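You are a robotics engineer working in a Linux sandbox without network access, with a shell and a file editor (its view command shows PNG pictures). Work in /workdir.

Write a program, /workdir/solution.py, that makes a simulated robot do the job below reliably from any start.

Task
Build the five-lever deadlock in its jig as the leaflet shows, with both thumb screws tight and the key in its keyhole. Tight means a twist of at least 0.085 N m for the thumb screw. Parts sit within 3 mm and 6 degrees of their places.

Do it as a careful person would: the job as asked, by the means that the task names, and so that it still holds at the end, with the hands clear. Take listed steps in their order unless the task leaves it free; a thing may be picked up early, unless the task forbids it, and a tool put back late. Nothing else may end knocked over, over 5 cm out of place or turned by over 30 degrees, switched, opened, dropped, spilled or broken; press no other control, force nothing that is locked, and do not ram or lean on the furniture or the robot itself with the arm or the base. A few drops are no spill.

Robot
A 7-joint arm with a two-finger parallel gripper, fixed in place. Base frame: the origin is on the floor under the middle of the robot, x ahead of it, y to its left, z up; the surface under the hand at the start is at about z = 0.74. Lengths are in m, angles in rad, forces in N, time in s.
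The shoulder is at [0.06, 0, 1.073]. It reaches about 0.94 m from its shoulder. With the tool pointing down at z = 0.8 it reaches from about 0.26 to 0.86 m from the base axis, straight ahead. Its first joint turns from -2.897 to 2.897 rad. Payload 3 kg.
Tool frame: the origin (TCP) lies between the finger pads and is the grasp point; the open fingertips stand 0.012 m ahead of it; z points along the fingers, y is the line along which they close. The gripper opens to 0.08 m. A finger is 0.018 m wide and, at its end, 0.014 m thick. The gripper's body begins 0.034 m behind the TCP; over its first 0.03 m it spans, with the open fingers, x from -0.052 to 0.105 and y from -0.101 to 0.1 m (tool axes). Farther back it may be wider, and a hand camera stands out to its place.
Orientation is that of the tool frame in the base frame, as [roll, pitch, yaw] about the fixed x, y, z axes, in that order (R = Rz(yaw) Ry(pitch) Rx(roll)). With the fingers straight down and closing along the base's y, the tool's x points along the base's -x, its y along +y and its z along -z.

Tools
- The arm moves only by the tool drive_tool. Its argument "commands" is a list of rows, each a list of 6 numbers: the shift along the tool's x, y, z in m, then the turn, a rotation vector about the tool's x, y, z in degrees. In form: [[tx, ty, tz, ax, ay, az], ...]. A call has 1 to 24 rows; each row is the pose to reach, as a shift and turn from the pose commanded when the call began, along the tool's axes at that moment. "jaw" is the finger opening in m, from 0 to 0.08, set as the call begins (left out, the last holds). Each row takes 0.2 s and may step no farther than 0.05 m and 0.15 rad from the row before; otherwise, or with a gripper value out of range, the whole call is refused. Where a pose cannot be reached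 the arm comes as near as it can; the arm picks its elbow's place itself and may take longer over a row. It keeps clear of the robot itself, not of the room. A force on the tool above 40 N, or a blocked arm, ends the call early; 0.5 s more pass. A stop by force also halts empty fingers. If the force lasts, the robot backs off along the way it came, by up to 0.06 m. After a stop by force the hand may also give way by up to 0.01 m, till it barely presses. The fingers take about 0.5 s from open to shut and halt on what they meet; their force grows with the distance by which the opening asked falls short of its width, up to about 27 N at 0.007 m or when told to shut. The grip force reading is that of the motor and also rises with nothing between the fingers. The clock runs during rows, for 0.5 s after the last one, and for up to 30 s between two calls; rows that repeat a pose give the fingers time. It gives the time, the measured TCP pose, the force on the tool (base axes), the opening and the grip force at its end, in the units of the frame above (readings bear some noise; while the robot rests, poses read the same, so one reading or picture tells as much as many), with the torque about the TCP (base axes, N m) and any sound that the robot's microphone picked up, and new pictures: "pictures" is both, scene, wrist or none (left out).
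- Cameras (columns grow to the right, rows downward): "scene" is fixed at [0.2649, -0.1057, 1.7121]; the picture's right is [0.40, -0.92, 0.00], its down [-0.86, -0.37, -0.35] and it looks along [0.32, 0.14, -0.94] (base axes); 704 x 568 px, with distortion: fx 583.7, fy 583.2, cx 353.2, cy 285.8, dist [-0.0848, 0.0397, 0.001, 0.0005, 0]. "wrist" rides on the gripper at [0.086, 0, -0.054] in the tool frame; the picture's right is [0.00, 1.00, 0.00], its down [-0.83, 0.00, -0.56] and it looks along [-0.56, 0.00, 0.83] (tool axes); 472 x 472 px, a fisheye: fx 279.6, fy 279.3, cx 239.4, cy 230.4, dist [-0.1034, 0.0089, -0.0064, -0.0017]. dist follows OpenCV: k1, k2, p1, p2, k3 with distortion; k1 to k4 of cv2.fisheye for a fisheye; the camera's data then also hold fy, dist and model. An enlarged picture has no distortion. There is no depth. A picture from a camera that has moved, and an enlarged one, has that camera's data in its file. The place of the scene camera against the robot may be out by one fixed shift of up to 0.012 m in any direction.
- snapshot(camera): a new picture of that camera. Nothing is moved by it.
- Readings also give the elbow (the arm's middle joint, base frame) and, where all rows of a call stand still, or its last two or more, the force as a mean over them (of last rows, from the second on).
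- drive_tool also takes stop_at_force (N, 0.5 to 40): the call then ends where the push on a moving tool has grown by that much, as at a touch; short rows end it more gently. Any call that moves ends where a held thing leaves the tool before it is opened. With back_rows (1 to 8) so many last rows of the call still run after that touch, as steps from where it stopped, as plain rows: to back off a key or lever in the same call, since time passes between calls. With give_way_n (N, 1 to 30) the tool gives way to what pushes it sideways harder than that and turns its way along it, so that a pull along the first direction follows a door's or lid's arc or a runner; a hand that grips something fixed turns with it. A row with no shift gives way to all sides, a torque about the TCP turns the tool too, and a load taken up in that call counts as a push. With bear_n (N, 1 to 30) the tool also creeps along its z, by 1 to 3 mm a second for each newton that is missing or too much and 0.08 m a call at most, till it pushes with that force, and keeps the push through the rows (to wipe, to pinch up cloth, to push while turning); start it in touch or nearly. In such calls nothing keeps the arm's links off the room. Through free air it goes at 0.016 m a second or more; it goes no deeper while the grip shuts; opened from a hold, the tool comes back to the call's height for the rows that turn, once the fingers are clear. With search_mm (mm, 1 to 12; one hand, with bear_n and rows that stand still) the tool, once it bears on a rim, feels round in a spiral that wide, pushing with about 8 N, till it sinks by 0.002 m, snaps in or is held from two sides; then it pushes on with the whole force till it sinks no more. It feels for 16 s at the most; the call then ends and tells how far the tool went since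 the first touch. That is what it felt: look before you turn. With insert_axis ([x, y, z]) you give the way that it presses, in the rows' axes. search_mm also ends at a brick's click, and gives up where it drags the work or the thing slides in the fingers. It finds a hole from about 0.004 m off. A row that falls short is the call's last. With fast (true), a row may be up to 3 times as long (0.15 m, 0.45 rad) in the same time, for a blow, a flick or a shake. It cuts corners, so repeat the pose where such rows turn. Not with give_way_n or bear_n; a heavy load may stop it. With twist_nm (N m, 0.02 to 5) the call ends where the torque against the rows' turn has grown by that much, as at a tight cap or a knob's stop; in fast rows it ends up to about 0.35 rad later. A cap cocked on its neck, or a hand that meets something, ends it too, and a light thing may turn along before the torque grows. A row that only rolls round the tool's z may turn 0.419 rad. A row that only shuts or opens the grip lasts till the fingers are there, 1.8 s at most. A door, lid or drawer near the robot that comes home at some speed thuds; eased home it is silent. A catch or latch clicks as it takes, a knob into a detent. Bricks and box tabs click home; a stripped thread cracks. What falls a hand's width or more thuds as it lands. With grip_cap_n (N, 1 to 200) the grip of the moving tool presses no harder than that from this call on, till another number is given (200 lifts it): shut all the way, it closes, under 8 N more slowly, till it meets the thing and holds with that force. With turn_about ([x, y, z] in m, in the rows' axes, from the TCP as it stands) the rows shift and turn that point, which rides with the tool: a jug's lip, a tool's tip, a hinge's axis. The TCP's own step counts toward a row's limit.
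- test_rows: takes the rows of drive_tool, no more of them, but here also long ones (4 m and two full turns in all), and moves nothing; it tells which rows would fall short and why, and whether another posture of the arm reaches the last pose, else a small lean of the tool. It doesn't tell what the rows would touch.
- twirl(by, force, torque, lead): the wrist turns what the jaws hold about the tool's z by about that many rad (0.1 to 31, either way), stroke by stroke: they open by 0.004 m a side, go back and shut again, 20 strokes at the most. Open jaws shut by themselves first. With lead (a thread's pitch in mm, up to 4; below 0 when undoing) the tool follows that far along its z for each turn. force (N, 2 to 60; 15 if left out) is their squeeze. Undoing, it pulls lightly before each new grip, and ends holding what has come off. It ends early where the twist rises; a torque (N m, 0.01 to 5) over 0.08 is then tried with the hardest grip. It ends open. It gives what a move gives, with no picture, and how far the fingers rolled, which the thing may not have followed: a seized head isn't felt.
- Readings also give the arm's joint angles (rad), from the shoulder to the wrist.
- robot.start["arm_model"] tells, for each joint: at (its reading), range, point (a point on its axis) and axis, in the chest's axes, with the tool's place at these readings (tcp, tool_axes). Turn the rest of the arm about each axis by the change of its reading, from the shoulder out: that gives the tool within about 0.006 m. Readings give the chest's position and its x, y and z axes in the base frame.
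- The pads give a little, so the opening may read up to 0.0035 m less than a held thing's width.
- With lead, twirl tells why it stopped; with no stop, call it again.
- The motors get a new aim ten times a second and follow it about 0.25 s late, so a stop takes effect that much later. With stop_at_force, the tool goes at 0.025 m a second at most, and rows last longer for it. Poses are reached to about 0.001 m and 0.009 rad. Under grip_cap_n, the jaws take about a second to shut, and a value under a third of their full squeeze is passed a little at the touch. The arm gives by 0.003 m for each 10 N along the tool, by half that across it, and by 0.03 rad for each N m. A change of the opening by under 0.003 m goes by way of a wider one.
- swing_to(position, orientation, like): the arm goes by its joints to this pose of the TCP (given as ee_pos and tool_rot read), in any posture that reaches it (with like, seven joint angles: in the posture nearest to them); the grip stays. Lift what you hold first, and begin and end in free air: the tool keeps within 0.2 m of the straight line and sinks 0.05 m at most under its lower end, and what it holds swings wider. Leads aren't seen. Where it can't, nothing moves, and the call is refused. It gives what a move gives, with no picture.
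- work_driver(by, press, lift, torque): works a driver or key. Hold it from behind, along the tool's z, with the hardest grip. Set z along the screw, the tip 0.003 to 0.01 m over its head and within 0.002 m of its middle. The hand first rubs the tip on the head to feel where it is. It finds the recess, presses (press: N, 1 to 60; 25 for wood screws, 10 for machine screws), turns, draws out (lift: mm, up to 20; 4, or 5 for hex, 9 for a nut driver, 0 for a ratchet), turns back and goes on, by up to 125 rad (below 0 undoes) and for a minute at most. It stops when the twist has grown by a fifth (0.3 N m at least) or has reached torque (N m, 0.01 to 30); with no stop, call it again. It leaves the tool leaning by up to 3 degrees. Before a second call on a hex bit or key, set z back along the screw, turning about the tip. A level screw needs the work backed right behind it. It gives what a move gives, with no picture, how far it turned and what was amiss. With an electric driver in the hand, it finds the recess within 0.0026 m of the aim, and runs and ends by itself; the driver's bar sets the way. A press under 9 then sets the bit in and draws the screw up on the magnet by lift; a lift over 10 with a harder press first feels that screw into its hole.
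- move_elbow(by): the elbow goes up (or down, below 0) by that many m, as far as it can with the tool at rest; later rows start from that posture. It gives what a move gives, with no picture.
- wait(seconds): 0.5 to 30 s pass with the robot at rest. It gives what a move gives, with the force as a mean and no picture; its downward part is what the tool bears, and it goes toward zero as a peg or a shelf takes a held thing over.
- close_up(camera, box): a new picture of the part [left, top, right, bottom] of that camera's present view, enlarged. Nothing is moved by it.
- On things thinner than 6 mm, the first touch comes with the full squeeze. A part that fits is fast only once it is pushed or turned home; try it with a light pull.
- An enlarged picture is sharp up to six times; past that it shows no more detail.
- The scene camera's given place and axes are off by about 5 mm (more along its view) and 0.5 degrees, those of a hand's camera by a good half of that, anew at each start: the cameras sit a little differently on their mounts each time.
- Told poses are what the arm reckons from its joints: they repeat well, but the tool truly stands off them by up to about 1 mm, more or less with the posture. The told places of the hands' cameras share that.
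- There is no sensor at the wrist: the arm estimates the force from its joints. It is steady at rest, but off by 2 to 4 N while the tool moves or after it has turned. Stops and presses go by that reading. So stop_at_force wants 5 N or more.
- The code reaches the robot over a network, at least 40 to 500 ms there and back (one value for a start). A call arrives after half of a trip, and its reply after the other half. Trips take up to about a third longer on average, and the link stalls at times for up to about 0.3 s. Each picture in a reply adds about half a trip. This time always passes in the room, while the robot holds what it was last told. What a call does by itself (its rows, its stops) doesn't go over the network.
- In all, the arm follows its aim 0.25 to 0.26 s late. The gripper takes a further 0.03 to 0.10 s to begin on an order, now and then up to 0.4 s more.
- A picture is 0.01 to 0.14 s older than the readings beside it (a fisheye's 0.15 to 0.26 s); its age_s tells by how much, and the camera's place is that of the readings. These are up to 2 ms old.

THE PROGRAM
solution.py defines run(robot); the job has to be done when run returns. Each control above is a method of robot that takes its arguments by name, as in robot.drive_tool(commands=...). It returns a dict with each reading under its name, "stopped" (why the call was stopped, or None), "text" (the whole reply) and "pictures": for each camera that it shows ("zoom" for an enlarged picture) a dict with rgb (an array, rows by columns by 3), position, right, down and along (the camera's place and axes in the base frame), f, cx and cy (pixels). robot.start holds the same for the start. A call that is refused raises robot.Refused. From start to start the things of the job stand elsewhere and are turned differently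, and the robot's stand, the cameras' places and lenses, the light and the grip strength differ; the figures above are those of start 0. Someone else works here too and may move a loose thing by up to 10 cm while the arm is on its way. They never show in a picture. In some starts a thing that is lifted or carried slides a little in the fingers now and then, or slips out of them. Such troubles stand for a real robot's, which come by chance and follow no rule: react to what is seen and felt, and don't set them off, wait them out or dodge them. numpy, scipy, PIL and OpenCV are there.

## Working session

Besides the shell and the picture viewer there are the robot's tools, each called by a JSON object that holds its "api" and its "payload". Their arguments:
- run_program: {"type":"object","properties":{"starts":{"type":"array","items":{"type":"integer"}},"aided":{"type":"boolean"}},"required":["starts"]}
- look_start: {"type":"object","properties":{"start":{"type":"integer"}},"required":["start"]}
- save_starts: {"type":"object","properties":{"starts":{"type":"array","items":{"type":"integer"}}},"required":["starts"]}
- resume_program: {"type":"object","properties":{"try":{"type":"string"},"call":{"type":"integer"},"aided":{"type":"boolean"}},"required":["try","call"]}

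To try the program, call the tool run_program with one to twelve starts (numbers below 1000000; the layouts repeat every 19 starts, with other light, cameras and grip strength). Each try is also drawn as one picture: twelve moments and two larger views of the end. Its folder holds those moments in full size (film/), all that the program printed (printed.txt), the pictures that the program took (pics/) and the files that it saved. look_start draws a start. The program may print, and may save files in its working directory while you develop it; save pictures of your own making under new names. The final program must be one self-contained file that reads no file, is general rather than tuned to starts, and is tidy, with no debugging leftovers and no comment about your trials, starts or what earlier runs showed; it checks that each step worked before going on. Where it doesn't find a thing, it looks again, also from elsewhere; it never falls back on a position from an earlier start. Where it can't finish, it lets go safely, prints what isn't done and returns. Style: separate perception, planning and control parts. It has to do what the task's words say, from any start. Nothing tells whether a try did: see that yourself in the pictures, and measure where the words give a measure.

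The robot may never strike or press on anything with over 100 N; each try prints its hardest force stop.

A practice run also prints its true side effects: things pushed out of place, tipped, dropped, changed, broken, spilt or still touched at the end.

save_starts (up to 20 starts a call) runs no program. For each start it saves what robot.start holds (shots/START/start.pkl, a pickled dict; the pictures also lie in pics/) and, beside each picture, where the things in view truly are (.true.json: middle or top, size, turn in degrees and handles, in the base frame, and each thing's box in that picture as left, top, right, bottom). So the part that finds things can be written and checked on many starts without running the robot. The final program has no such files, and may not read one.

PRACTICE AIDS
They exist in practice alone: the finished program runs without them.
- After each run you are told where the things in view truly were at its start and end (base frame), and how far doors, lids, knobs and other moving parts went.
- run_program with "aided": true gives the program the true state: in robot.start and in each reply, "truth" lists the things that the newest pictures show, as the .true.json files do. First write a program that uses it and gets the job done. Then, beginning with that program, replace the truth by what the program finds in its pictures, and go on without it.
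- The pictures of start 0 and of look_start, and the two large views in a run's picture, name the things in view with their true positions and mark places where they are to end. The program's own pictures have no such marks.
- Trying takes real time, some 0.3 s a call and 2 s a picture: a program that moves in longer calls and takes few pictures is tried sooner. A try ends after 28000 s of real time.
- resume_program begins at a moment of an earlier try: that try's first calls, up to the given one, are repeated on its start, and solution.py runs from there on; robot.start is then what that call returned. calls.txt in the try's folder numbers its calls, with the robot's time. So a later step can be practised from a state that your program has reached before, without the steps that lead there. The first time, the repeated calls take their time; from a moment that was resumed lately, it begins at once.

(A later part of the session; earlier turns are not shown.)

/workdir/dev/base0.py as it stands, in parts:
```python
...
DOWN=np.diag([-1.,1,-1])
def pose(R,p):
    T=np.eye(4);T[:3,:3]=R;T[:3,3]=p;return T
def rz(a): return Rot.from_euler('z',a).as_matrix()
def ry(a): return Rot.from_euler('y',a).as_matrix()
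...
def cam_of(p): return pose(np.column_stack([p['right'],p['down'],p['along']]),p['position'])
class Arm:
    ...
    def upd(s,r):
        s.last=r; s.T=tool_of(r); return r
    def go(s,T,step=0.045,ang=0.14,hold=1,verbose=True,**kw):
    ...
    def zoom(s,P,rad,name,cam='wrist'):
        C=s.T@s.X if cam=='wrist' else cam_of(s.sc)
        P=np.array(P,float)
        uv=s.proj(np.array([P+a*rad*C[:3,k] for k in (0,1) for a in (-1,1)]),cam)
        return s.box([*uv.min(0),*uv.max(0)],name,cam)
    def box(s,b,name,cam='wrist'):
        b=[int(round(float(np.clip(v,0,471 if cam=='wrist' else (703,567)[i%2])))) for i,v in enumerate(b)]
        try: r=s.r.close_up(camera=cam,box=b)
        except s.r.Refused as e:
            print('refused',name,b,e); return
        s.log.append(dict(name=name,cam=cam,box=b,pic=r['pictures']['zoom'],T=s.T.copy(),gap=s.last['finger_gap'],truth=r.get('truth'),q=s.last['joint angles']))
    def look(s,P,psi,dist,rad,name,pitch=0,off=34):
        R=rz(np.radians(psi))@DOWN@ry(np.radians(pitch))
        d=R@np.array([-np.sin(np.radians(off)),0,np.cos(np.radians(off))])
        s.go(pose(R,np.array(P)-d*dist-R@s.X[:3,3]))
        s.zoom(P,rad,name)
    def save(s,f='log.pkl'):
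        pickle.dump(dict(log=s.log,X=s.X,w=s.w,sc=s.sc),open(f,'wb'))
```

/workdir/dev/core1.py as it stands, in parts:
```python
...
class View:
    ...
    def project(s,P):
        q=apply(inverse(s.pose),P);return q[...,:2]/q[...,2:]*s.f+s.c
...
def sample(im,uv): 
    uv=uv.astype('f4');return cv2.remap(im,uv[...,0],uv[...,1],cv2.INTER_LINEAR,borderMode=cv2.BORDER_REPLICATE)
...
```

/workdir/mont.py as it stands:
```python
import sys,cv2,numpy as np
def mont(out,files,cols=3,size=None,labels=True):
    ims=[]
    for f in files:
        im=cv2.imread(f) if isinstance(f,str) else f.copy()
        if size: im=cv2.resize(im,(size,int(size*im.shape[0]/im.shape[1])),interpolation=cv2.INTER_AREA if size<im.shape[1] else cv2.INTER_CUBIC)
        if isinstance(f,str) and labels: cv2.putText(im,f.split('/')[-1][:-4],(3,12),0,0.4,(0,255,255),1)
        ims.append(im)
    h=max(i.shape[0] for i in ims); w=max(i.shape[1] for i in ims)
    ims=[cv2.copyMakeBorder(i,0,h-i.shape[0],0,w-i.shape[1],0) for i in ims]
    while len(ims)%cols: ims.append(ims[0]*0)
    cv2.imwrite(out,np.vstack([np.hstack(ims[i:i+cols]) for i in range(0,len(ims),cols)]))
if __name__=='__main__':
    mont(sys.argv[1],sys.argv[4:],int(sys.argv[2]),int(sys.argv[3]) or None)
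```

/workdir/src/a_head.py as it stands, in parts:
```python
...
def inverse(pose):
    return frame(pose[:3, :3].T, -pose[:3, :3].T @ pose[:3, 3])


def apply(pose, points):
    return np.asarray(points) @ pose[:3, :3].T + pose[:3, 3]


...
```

View /workdir/pics/b.png

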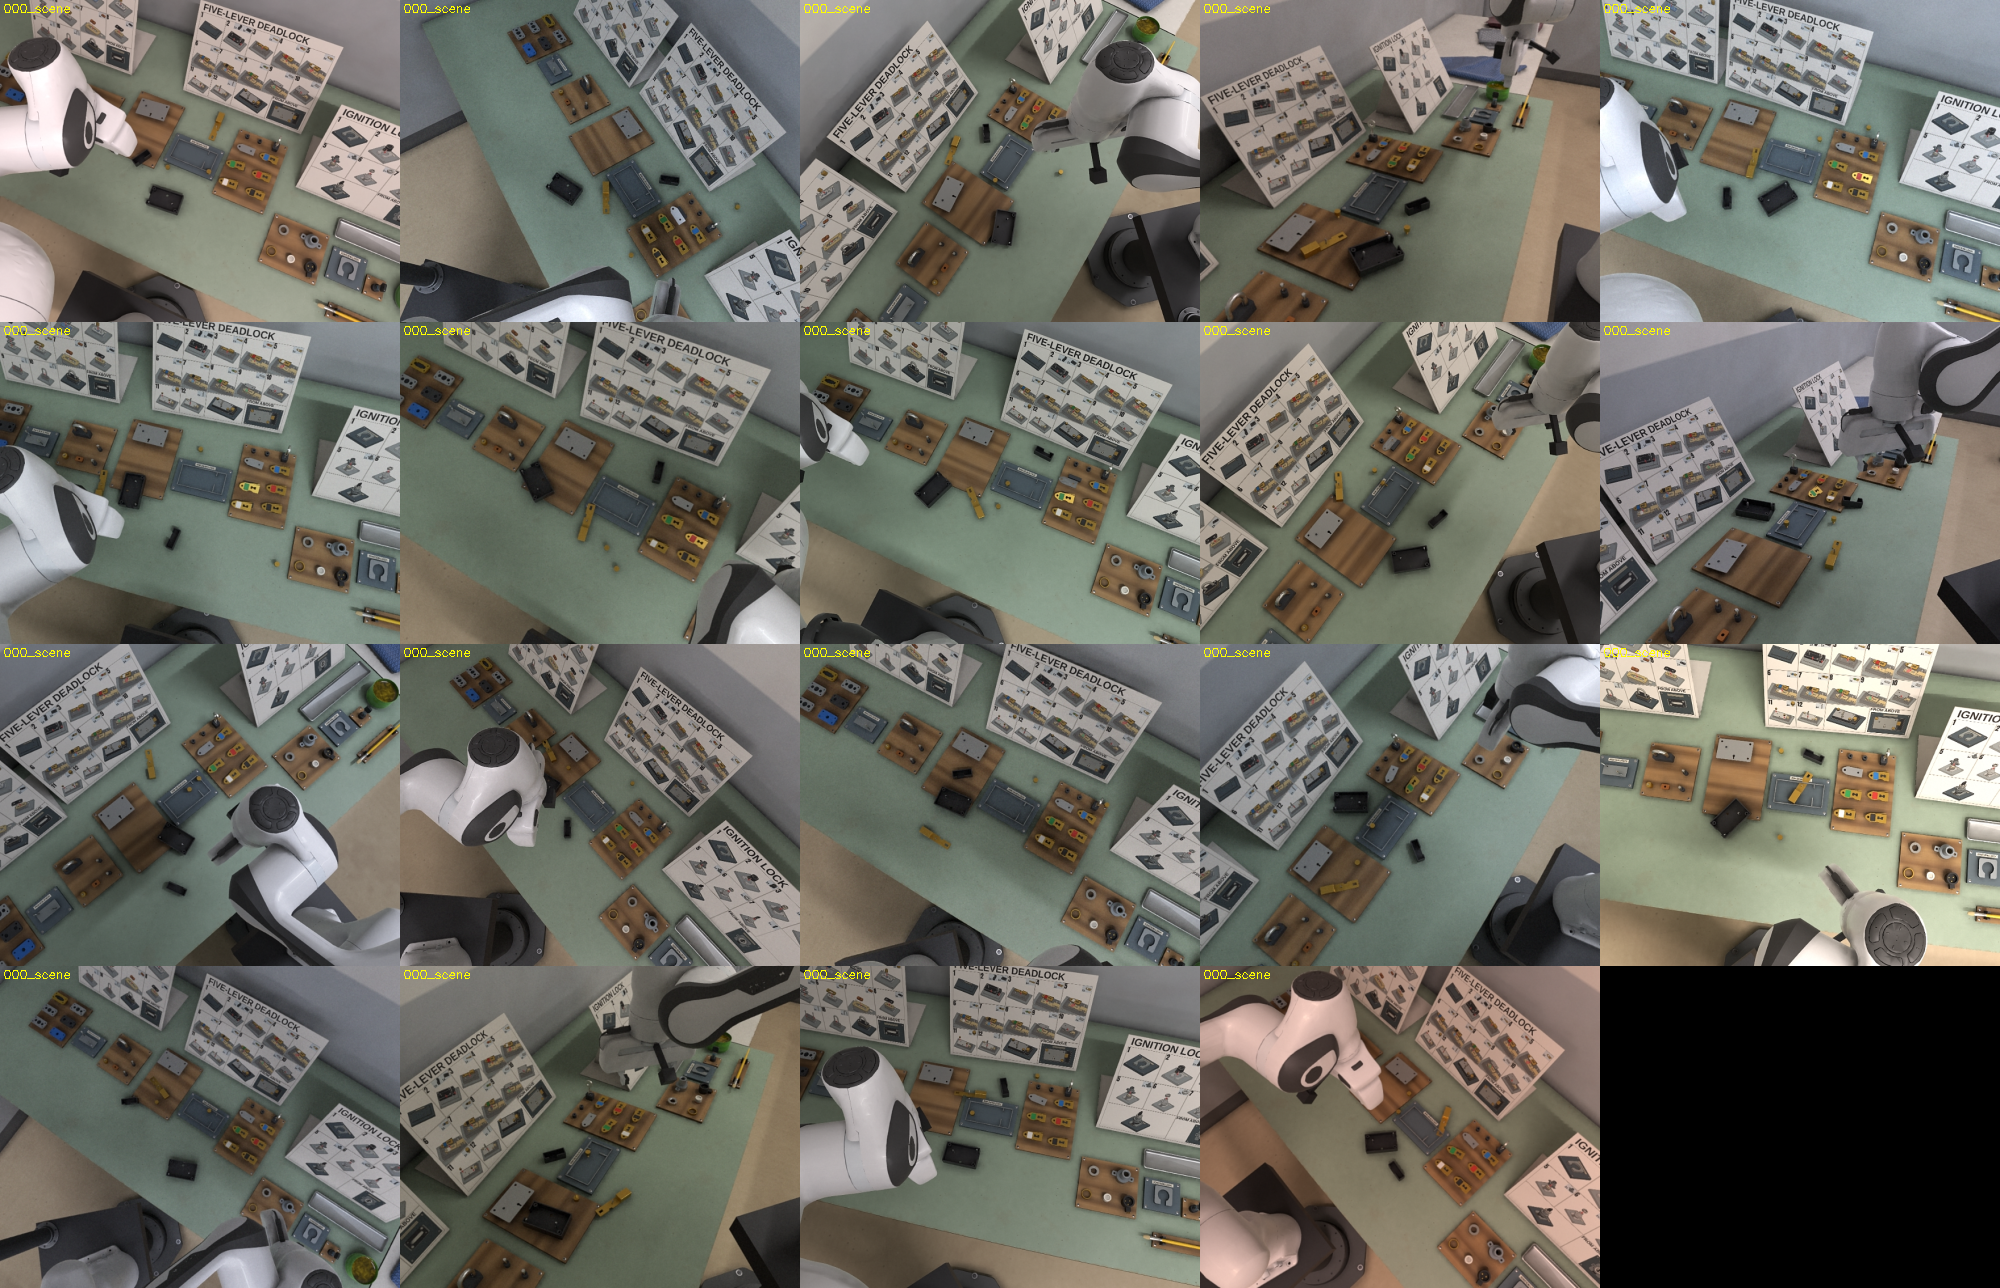

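```bash
cd /workdir; cp dev/base0.py solution.py; cat >> solution.py <<'E'
def run(robot):
    a=Arm(robot)
    def P(psi,p,pitch=0): return pose(rz(np.radians(psi))@DOWN@ry(np.radians(pitch)),np.array(p)/1e3)
    C=cam_of(a.sc)
    a.go(P(0,[400,-300,1050]),verbose=False)
    p=[470,0,950]
    d=np.array(p)/1e3-C[:3,3]; az=np.degrees(np.arctan2(d[1],d[0]))
    print('az',az)
    for psi in (az+90,az+180,az+270,az+135,az):
        a.go(P(psi,p),verbose=False,hold=3,jaw=0.03 if psi!=az else 0.08); a.zoom(np.array(p)/1e3+[0,0,0.07],0.14,'hand','scene');a.zoom(np.array(p)/1e3+[0,0,0.02],0.06,'hand','scene')
    p=[470,0,800]
    for psi in (az+90,az+180):
        a.go(P(psi,p),verbose=False,hold=3); a.zoom(np.array(p)/1e3+[0,0,0.15],0.22,'arm','scene')
    a.go(P(0,[470,0,900]),verbose=False,hold=4)
    t0=time.time()
    def rel(d,n,hold=2):
        T=a.cmd.copy();T[:3,3]+=np.array(d)/1e3
        a.go(T,step=max(np.linalg.norm(d)/1e3/n*1.001,1e-6),hold=hold,verbose=False)
        print(d,n,hold,'t %.1f'%a.last['time'],np.round((a.T[:3,3]-T[:3,3])*1e3,1),np.round(Rot.from_matrix(a.T[:3,:3]@T[:3,:3].T).as_rotvec()*1e3),a.last['contact_force'])
    for _ in range(3): rel([0,0,0],1)
    rel([100,100,0],4)
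    for _ in range(3): rel([0,0,0],1)
    rel([0,0,-30],3)
    for _ in range(2): rel([0,0,0],1)
    for d in ([0,0,-3],[.5,0,-2],[-.5,0,-2],[0,.5,-2],[0,-.5,-2],[0,-.5,-2],[0,-.5,-2],[0,0,-10],[0,.3,0],[0,.3,0],[0,.3,0],[0,.3,0],[.3,0,0],[.3,0,0],[.3,0,0],[-.3,0,0],[-.3,0,0],[-.3,0,0],[-.3,0,0]): rel(d,1)
    rel([0,0,30],3)
    r=a.upd(robot.move_elbow(by=0.3));print(r['text'])
    a.save()
E
```

```text
(no output)
```

{"api": "run_program", "payload": {"starts": [3], "aided": true}}

```text
start 3: the program ran to its end; ended at 74 s after 52 calls; force stops 0; side effects: none; picture: runs/006_start3/film.png
truly, at the start (base frame, m): lock case middle [0.512, 0.144, 0.76], turned -125.0 degrees; bolt keep middle [0.495, -0.034, 0.75], turned -37.0 degrees; dead bolt middle [0.626, 0.161, 0.757], turned 62.0 degrees; red lever middle [0.628, -0.249, 0.759], turned -90.0 degrees; white lever middle [0.568, -0.174, 0.759], turned -89.0 degrees; blue lever middle [0.69, -0.249, 0.759], turned -90.0 degrees; black lever middle [0.566, -0.249, 0.759], turned -90.0 degrees; green lever middle [0.622, -0.167, 0.759], turned -87.0 degrees; spacer plate middle [0.688, -0.173, 0.759], turned -90.0 degrees; cover plate middle [0.708, 0.166, 0.759], turned -90.0 degrees; lever key middle [0.736, -0.257, 0.784], turned -90.0 degrees; thumb screw middle [0.485, 0.05, 0.75], turned -50.0 degrees; thumb screw middle [0.646, 0.077, 0.758], turned 77.0 degrees; contact rotor middle [0.426, -0.408, 0.757], turned -90.0 degrees; detent ring middle [0.426, -0.352, 0.752], turned -90.0 degrees; switch base middle [0.419, -0.468, 0.76], turned -78.0 degrees
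truly, at the end (base frame, m): lock case middle [0.512, 0.144, 0.76], turned -125.0 degrees; bolt keep middle [0.495, -0.034, 0.75], turned -37.0 degrees; dead bolt middle [0.626, 0.161, 0.757], turned 62.0 degrees; red lever middle [0.628, -0.249, 0.759], turned -90.0 degrees; white lever middle [0.568, -0.174, 0.759], turned -89.0 degrees; blue lever middle [0.69, -0.249, 0.759], turned -90.0 degrees; black lever middle [0.566, -0.249, 0.759], turned -90.0 degrees; green lever middle [0.622, -0.167, 0.759], turned -87.0 degrees; spacer plate middle [0.688, -0.173, 0.759], turned -90.0 degrees; cover plate middle [0.708, 0.166, 0.759], turned -90.0 degrees; lever key middle [0.736, -0.257, 0.784], turned -90.0 degrees; thumb screw middle [0.485, 0.05, 0.75], turned -50.0 degrees; thumb screw middle [0.646, 0.077, 0.758], turned 77.0 degrees; rivet middle [0.576, 0.295, 0.765], turned -90.0 degrees; rivet middle [0.624, 0.295, 0.765], turned -90.0 degrees; locking bar middle [0.576, 0.343, 0.76], turned -90.0 degrees
 0] 1 2 t 37.0 [-0.7  0.2  0. ] [ 2. -2.  4.] [-0.6, 0.6, 0.3]
[0, 0, 0] 1 2 t 38.3 [-0.7  0.2  0. ] [ 2. -2.  4.] [-0.6, 0.6, 0.2]
[100, 100, 0] 4 2 t 40.1 [-0.9 -0.1 -0.4] [-0. -2.  4.] [0.3, -0.5, 0.0]
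[0, 0, 0] 1 2 t 41.3 [-0.9 -0.1 -0.3] [ 2. -2.  4.] [0.3, -0.3, 0.2]
[0, 0, 0] 1 2 t 42.6 [-0.9 -0.1 -0.3] [ 2. -2.  4.] [0.3, -0.5, 0.2]
[0, 0, 0] 1 2 t 43.8 [-0.9 -0.1 -0.3] [ 2. -2.  4.] [0.1, -0.4, 0.1]
[0, 0, -30] 3 2 t 45.4 [-0.4  1.   0.2] [ 2. -2.  4.] [0.4, -1.5, -1.6]
[0, 0, 0] 1 2 t 46.7 [-0.5  1.   0.3] [ 2. -2.  4.] [0.5, -1.3, -1.4]
[0, 0, 0] 1 2 t 47.9 [-0.5  1.   0.3] [ 2. -2.  4.] [0.5, -1.3, -1.4]
[0, 0, -3] 1 2 t 49.1 [-0.7  0.8  0.7] [ 2. -2.  4.] [0.5, -2.0, -0.8]
[0.5, 0, -2] 1 2 t 50.4 [-0.6 -0.3  0.1] [ 2. -2.  4.] [-0.1, -2.2, -1.4]
[-0.5, 0, -2] 1 2 t 51.6 [-0.5  0.7  0.2] [ 2. -2.  4.] [-0.5, -1.6, -0.1]
[0, 0.5, -2] 1 2 t 52.8 [-0.6  0.2  0.4] [ 2. -2.  4.] [-0.3, -0.9, -0.1]
[0, -0.5, -2] 1 2 t 54.1 [-0.6  0.6  0.1] [ 2. -2.  4.] [-0.3, -0.9, 0.4]
[0, -0.5, -2] 1 2 t 55.3 [-0.2  0.4  0.4] [ 2. -2.  4.] [0.0, -1.0, 0.2]
[0, -0.5, -2] 1 2 t 56.5 [-0.3  0.6  0.2] [ 2. -2.  4.] [-0.2, -1.2, 1.1]
[0, 0, -10] 1 2 t 57.8 [-1.   0.3  0. ] [ 2. -2.  4.] [0.2, -1.5, -0.2]
[0, 0.3, 0] 1 2 t 59.0 [-0.6  0.3  0.3] [ 2. -2.  4.] [0.8, -1.4, 0.1]
[0, 0.3, 0] 1 2 t 60.2 [-0.6  0.   0.3] [ 2. -2.  4.] [0.6, -1.5, 0.1]
[0, 0.3, 0] 1 2 t 61.5 [-0.6 -0.3  0.3] [ 2. -2.  4.] [0.5, -1.7, 0.3]
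[0, 0.3, 0] 1 2 t 62.7 [-0.8  0.3  0.2] [ 2. -2.  4.] [0.2, -1.5, 0.2]
[0.3, 0, 0] 1 2 t 63.9 [-0.5  0.5  0.4] [ 2. -2.  4.] [0.2, -1.2, 0.1]
[0.3, 0, 0] 1 2 t 65.2 [-0.8  0.5  0.4] [ 2. -2.  4.] [0.3, -1.3, 0.0]
[0.3, 0, 0] 1 2 t 66.4 [-1.1  0.5  0.4] [ 2. -2.  4.] [0.2, -1.5, 0.1]
[-0.3, 0, 0] 1 2 t 67.6 [-0.8  0.5  0.4] [ 2. -2.  4.] [0.0, -1.5, 0.1]
[-0.3, 0, 0] 1 2 t 68.8 [-0.5  0.5  0.4] [ 2. -2.  4.] [0.0, -1.6, 0.1]
[-0.3, 0, 0] 1 2 t 70.1 [-0.2  0.5  0.4] [ 2. -2.  4.] [-0.1, -1.4, 0.1]
[-0.3, 0, 0] 1 2 t 71.3 [0.1 0.5 0.4] [ 2. -2.  4.] [0.1, -1.3, -0.1]
[0, 0, 30] 3 2 t 73.0 [-0.8  0.   0.2] [-0. -2.  4.] [-0.2, -1.3, 0.3]
time: 74.1
ee_pos: [0.5692, 0.1005, 0.8752]
tool_rot: [3.14, 0.002, -3.138]
contact_force: [-0.8, -0.8, -0.7]
wrist_torque: [0.08, -0.05, -0.11]
finger_gap: 0.08
grip_force: 0.1
joint angles: [-0.576, 0.328, 0.747, 2.323, -0.391, 0.609, 0.466]
elbow: [0.224, -0.0401, 1.3528]
out of reach, approached as far as the arm can: row 1
chest position: [0.0001, 0.0001, 1.073]
chest axes: [[1.0, 0.0, 0.0], [0.0, 1.0, 0.0], [0.0, 0.0, 1.0]]
```

```bash
cd /workdir/dev; head -5 ../runs/006_start3/printed.txt; cat > t.py <<'E'
from core1 import *
L=pickle.load(open('/workdir/runs/006_start3/log.pkl','rb'))['log']
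ims=[]
for i,ax in ((0,0),(4,0),(2,1),(8,1),(10,0),(11,1)):
    e=L[i];v=View(e['pic']);T=e['T'].copy();T[:3,3]*=1e3
    k=2.2 if i<10 else 1.4
    U,Z=np.meshgrid((np.arange(620)-310)/k,(np.arange(620)-580)/k)
    P=np.zeros(U.shape+(3,));P[...,ax]=U;P[...,2]=Z
    im=sample(v.rgb[...,::-1].copy(),v.project(apply(T,P)));im=(255*(im/255.)**.7).astype('u1')
    for u in range(-200,201,20):
        for z in range(-400,21,20): cv2.drawMarker(im,(int(u*k+310),int(z*k+580)),(0,0,255) if u%100==0 or z%100==0 else (0,255,255),0,4)
    print(apply(inverse(T),v.pose[:3,3]),e['q']);ims.append(im)
mont('../pics/a.png',ims,3)
E
python t.py
```

```text
az -70.80486738501793
[0, 0, 0] 1 2 t 35.8 [-0.7  0.2  0. ] [ 2. -2.  4.] [-0.7, 0.7, 0.3]
[0, 0, 0] 1 2 t 37.0 [-0.7  0.2  0. ] [ 2. -2.  4.] [-0.6, 0.6, 0.3]
[0, 0, 0] 1 2 t 38.3 [-0.7  0.2  0. ] [ 2. -2.  4.] [-0.6, 0.6, 0.2]
[100, 100, 0] 4 2 t 40.1 [-0.9 -0.1 -0.4] [-0. -2.  4.] [0.3, -0.5, 0.0]
[  -0.79  597.75 -371.96] [-0.408, -0.236, 0.424, 2.66, 0.147, 0.703, -0.445]
[   1.47 -598.75 -370.95] [-0.04, -0.216, 0.042, 2.663, 0.016, 0.695, -3.491]
[-599.46    1.71 -370.1 ] [-0.188, -0.218, 0.194, 2.66, 0.068, 0.702, -1.957]
[ 597.38    1.41 -372.8 ] [-0.62, -0.267, 0.646, 2.658, 0.241, 0.714, 1.058]
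[  -3.43  598.74 -520.54] [-0.604, 0.278, 0.497, 2.656, -0.497, 0.269, 0.023]
[-596.24   -1.46 -523.09] [-0.925, 0.36, 0.77, 2.623, -0.798, 0.354, -1.328]
```

View /workdir/pics/a.png

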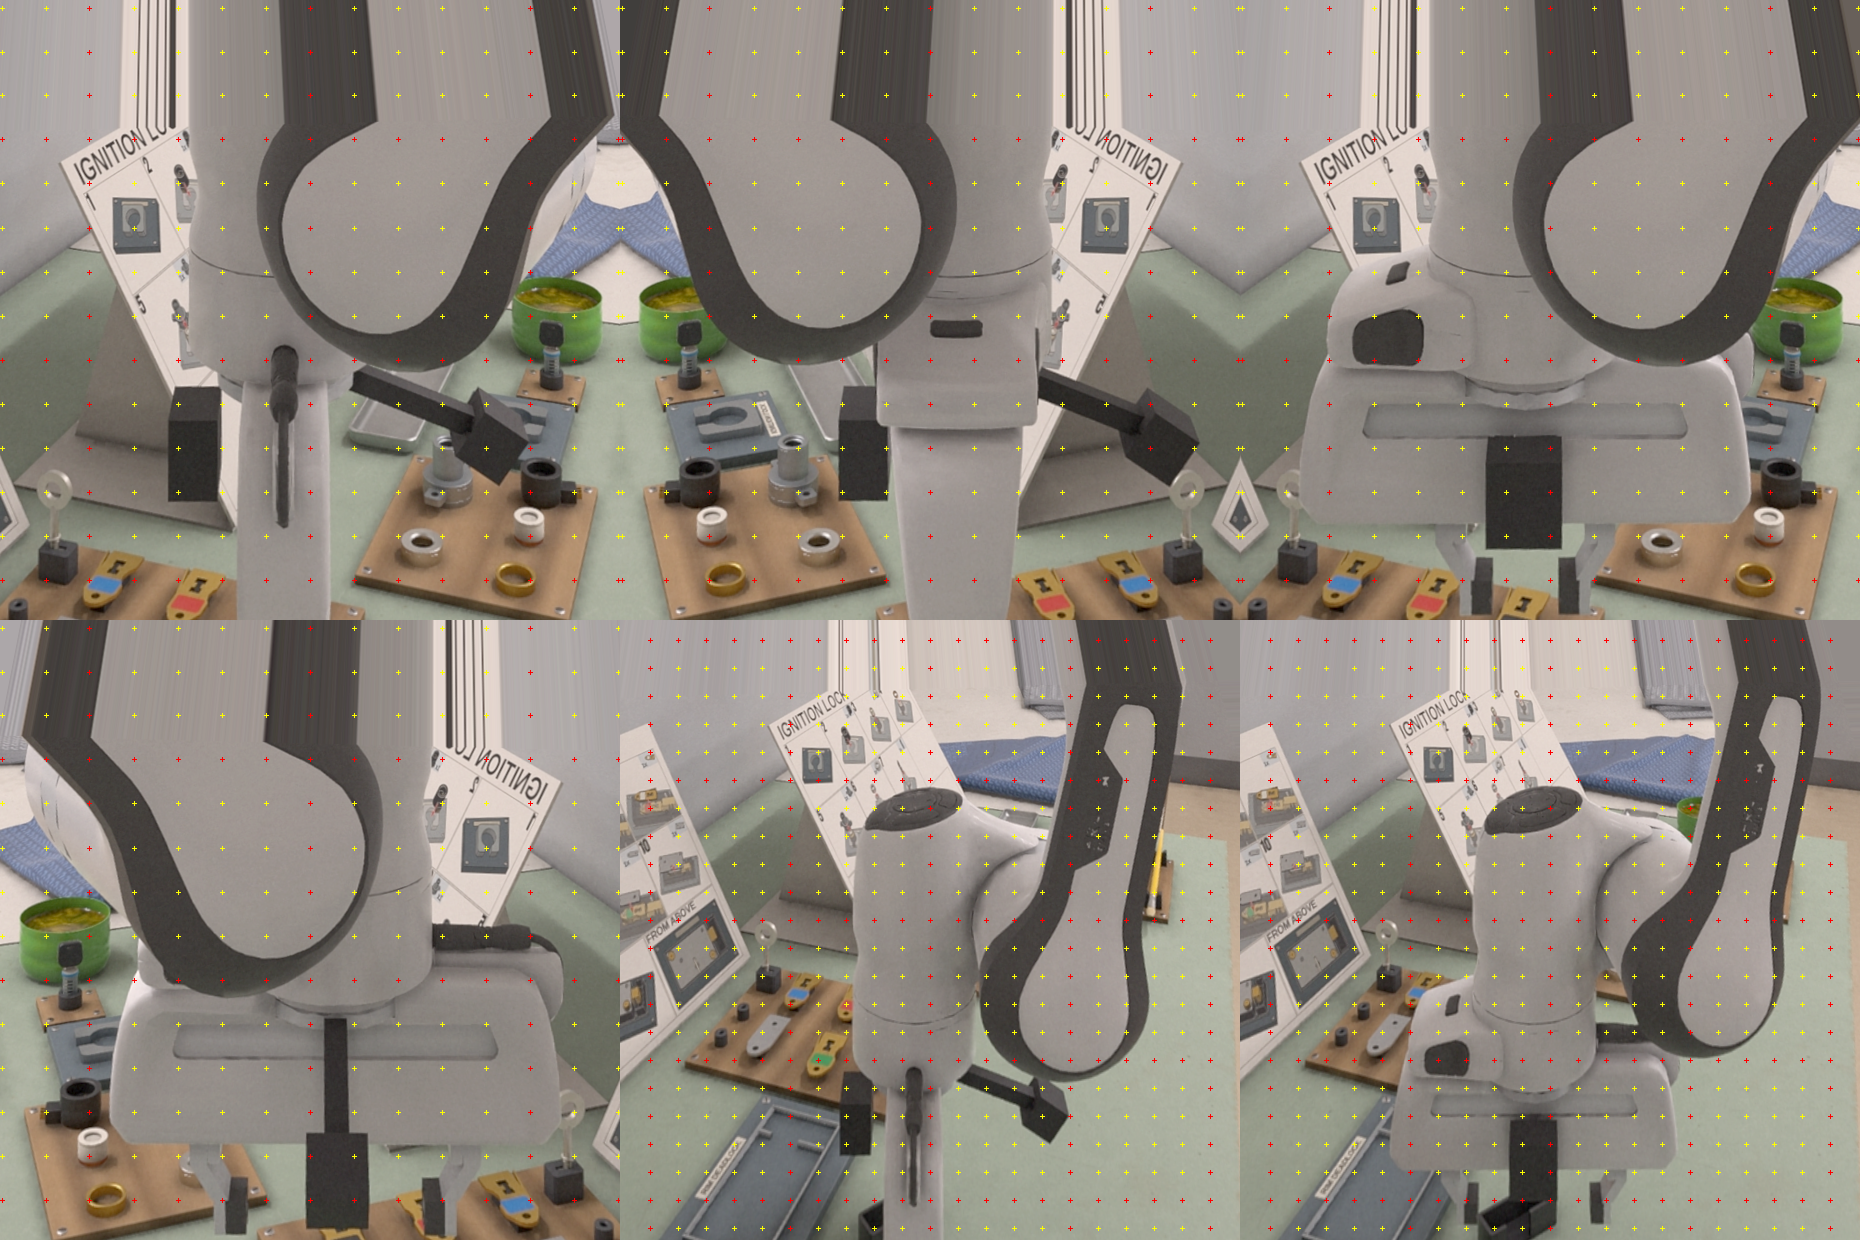

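```bash
cd /workdir; cp dev/base0.py solution.py; cat >> solution.py <<'E'
def run(robot):
    a=Arm(robot); tr={}
    def note(ts):
        for t in ts or []: tr[(t['name'],tuple(np.round(t['centre'],2)) if t['name']=='thumb screw' else 0)]=t
    note(robot.start['truth'])
    k=tr['lever key',0]; yaw=k['yaw']
    J=pose(rz(np.radians(yaw)),[*k['centre'][:2],0.75])@pose(np.eye(3),[-.2408,-.131,0])
    W=lambda x,y,z=0:(J@[x/1e3,y/1e3,z/1e3,1])[:3]
    go=a.go; a.go=lambda T,step=0.045,ang=0.14,hold=2,verbose=False,**kw: go(T,step,ang,hold,False,**kw)
    T=a.T.copy();T[2,3]=1.1;a.go(T,jaw=0.02)
    p0=yaw+90
    a.go(pose(rz(np.radians(p0))@DOWN,W(0,-100,330)))
    a.zoom((a.T@[0,0,.002,1])[:3],.03,'fingers'); a.go(a.cmd,jaw=0.08,hold=3); a.zoom((a.T@[0,0,.002,1])[:3],.06,'fingers')
    a.box([60,40,420,400],'wide')
    for x in (-200,0,200):
        a.go(pose(rz(np.radians(p0))@DOWN,W(x*.8,0,330)))
        for y in (-190,0,190): a.zoom(W(x,y),0.125,'survey')
    for psi,off in ((-70,20),(0,35),(70,20),(160,8)): a.look(W(15,0),p0+psi,0.25,0.1,'jig',0,off)
    a.go(pose(rz(np.radians(p0+45))@DOWN,W(0,-50,250)))
    for e in a.log: note(e['truth'])
    names=['lock case','bolt keep','dead bolt','cover plate','thumb screw','red lever','white lever','blue lever','black lever','green lever','spacer plate','lever key']
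    for psi in (45,-45):
        for n in names:
            for key,t in list(tr.items()):
                if key[0]==n: a.look(t['centre'],p0+psi,0.21,max(t['size'])*.55+0.012,n,0,28)
    a.go(pose(rz(np.radians(p0))@DOWN,W(-200,-250,250)))
    a.zoom(W(40,290,130),0.24,'leaflet','scene')
    for e in a.log: note(e['truth'])
    pickle.dump(dict(log=a.log,X=a.X,w=a.w,sc=a.sc,J=J,truth=list(tr.values())),open('log.pkl','wb'))
E
```

```text
(no output)
```

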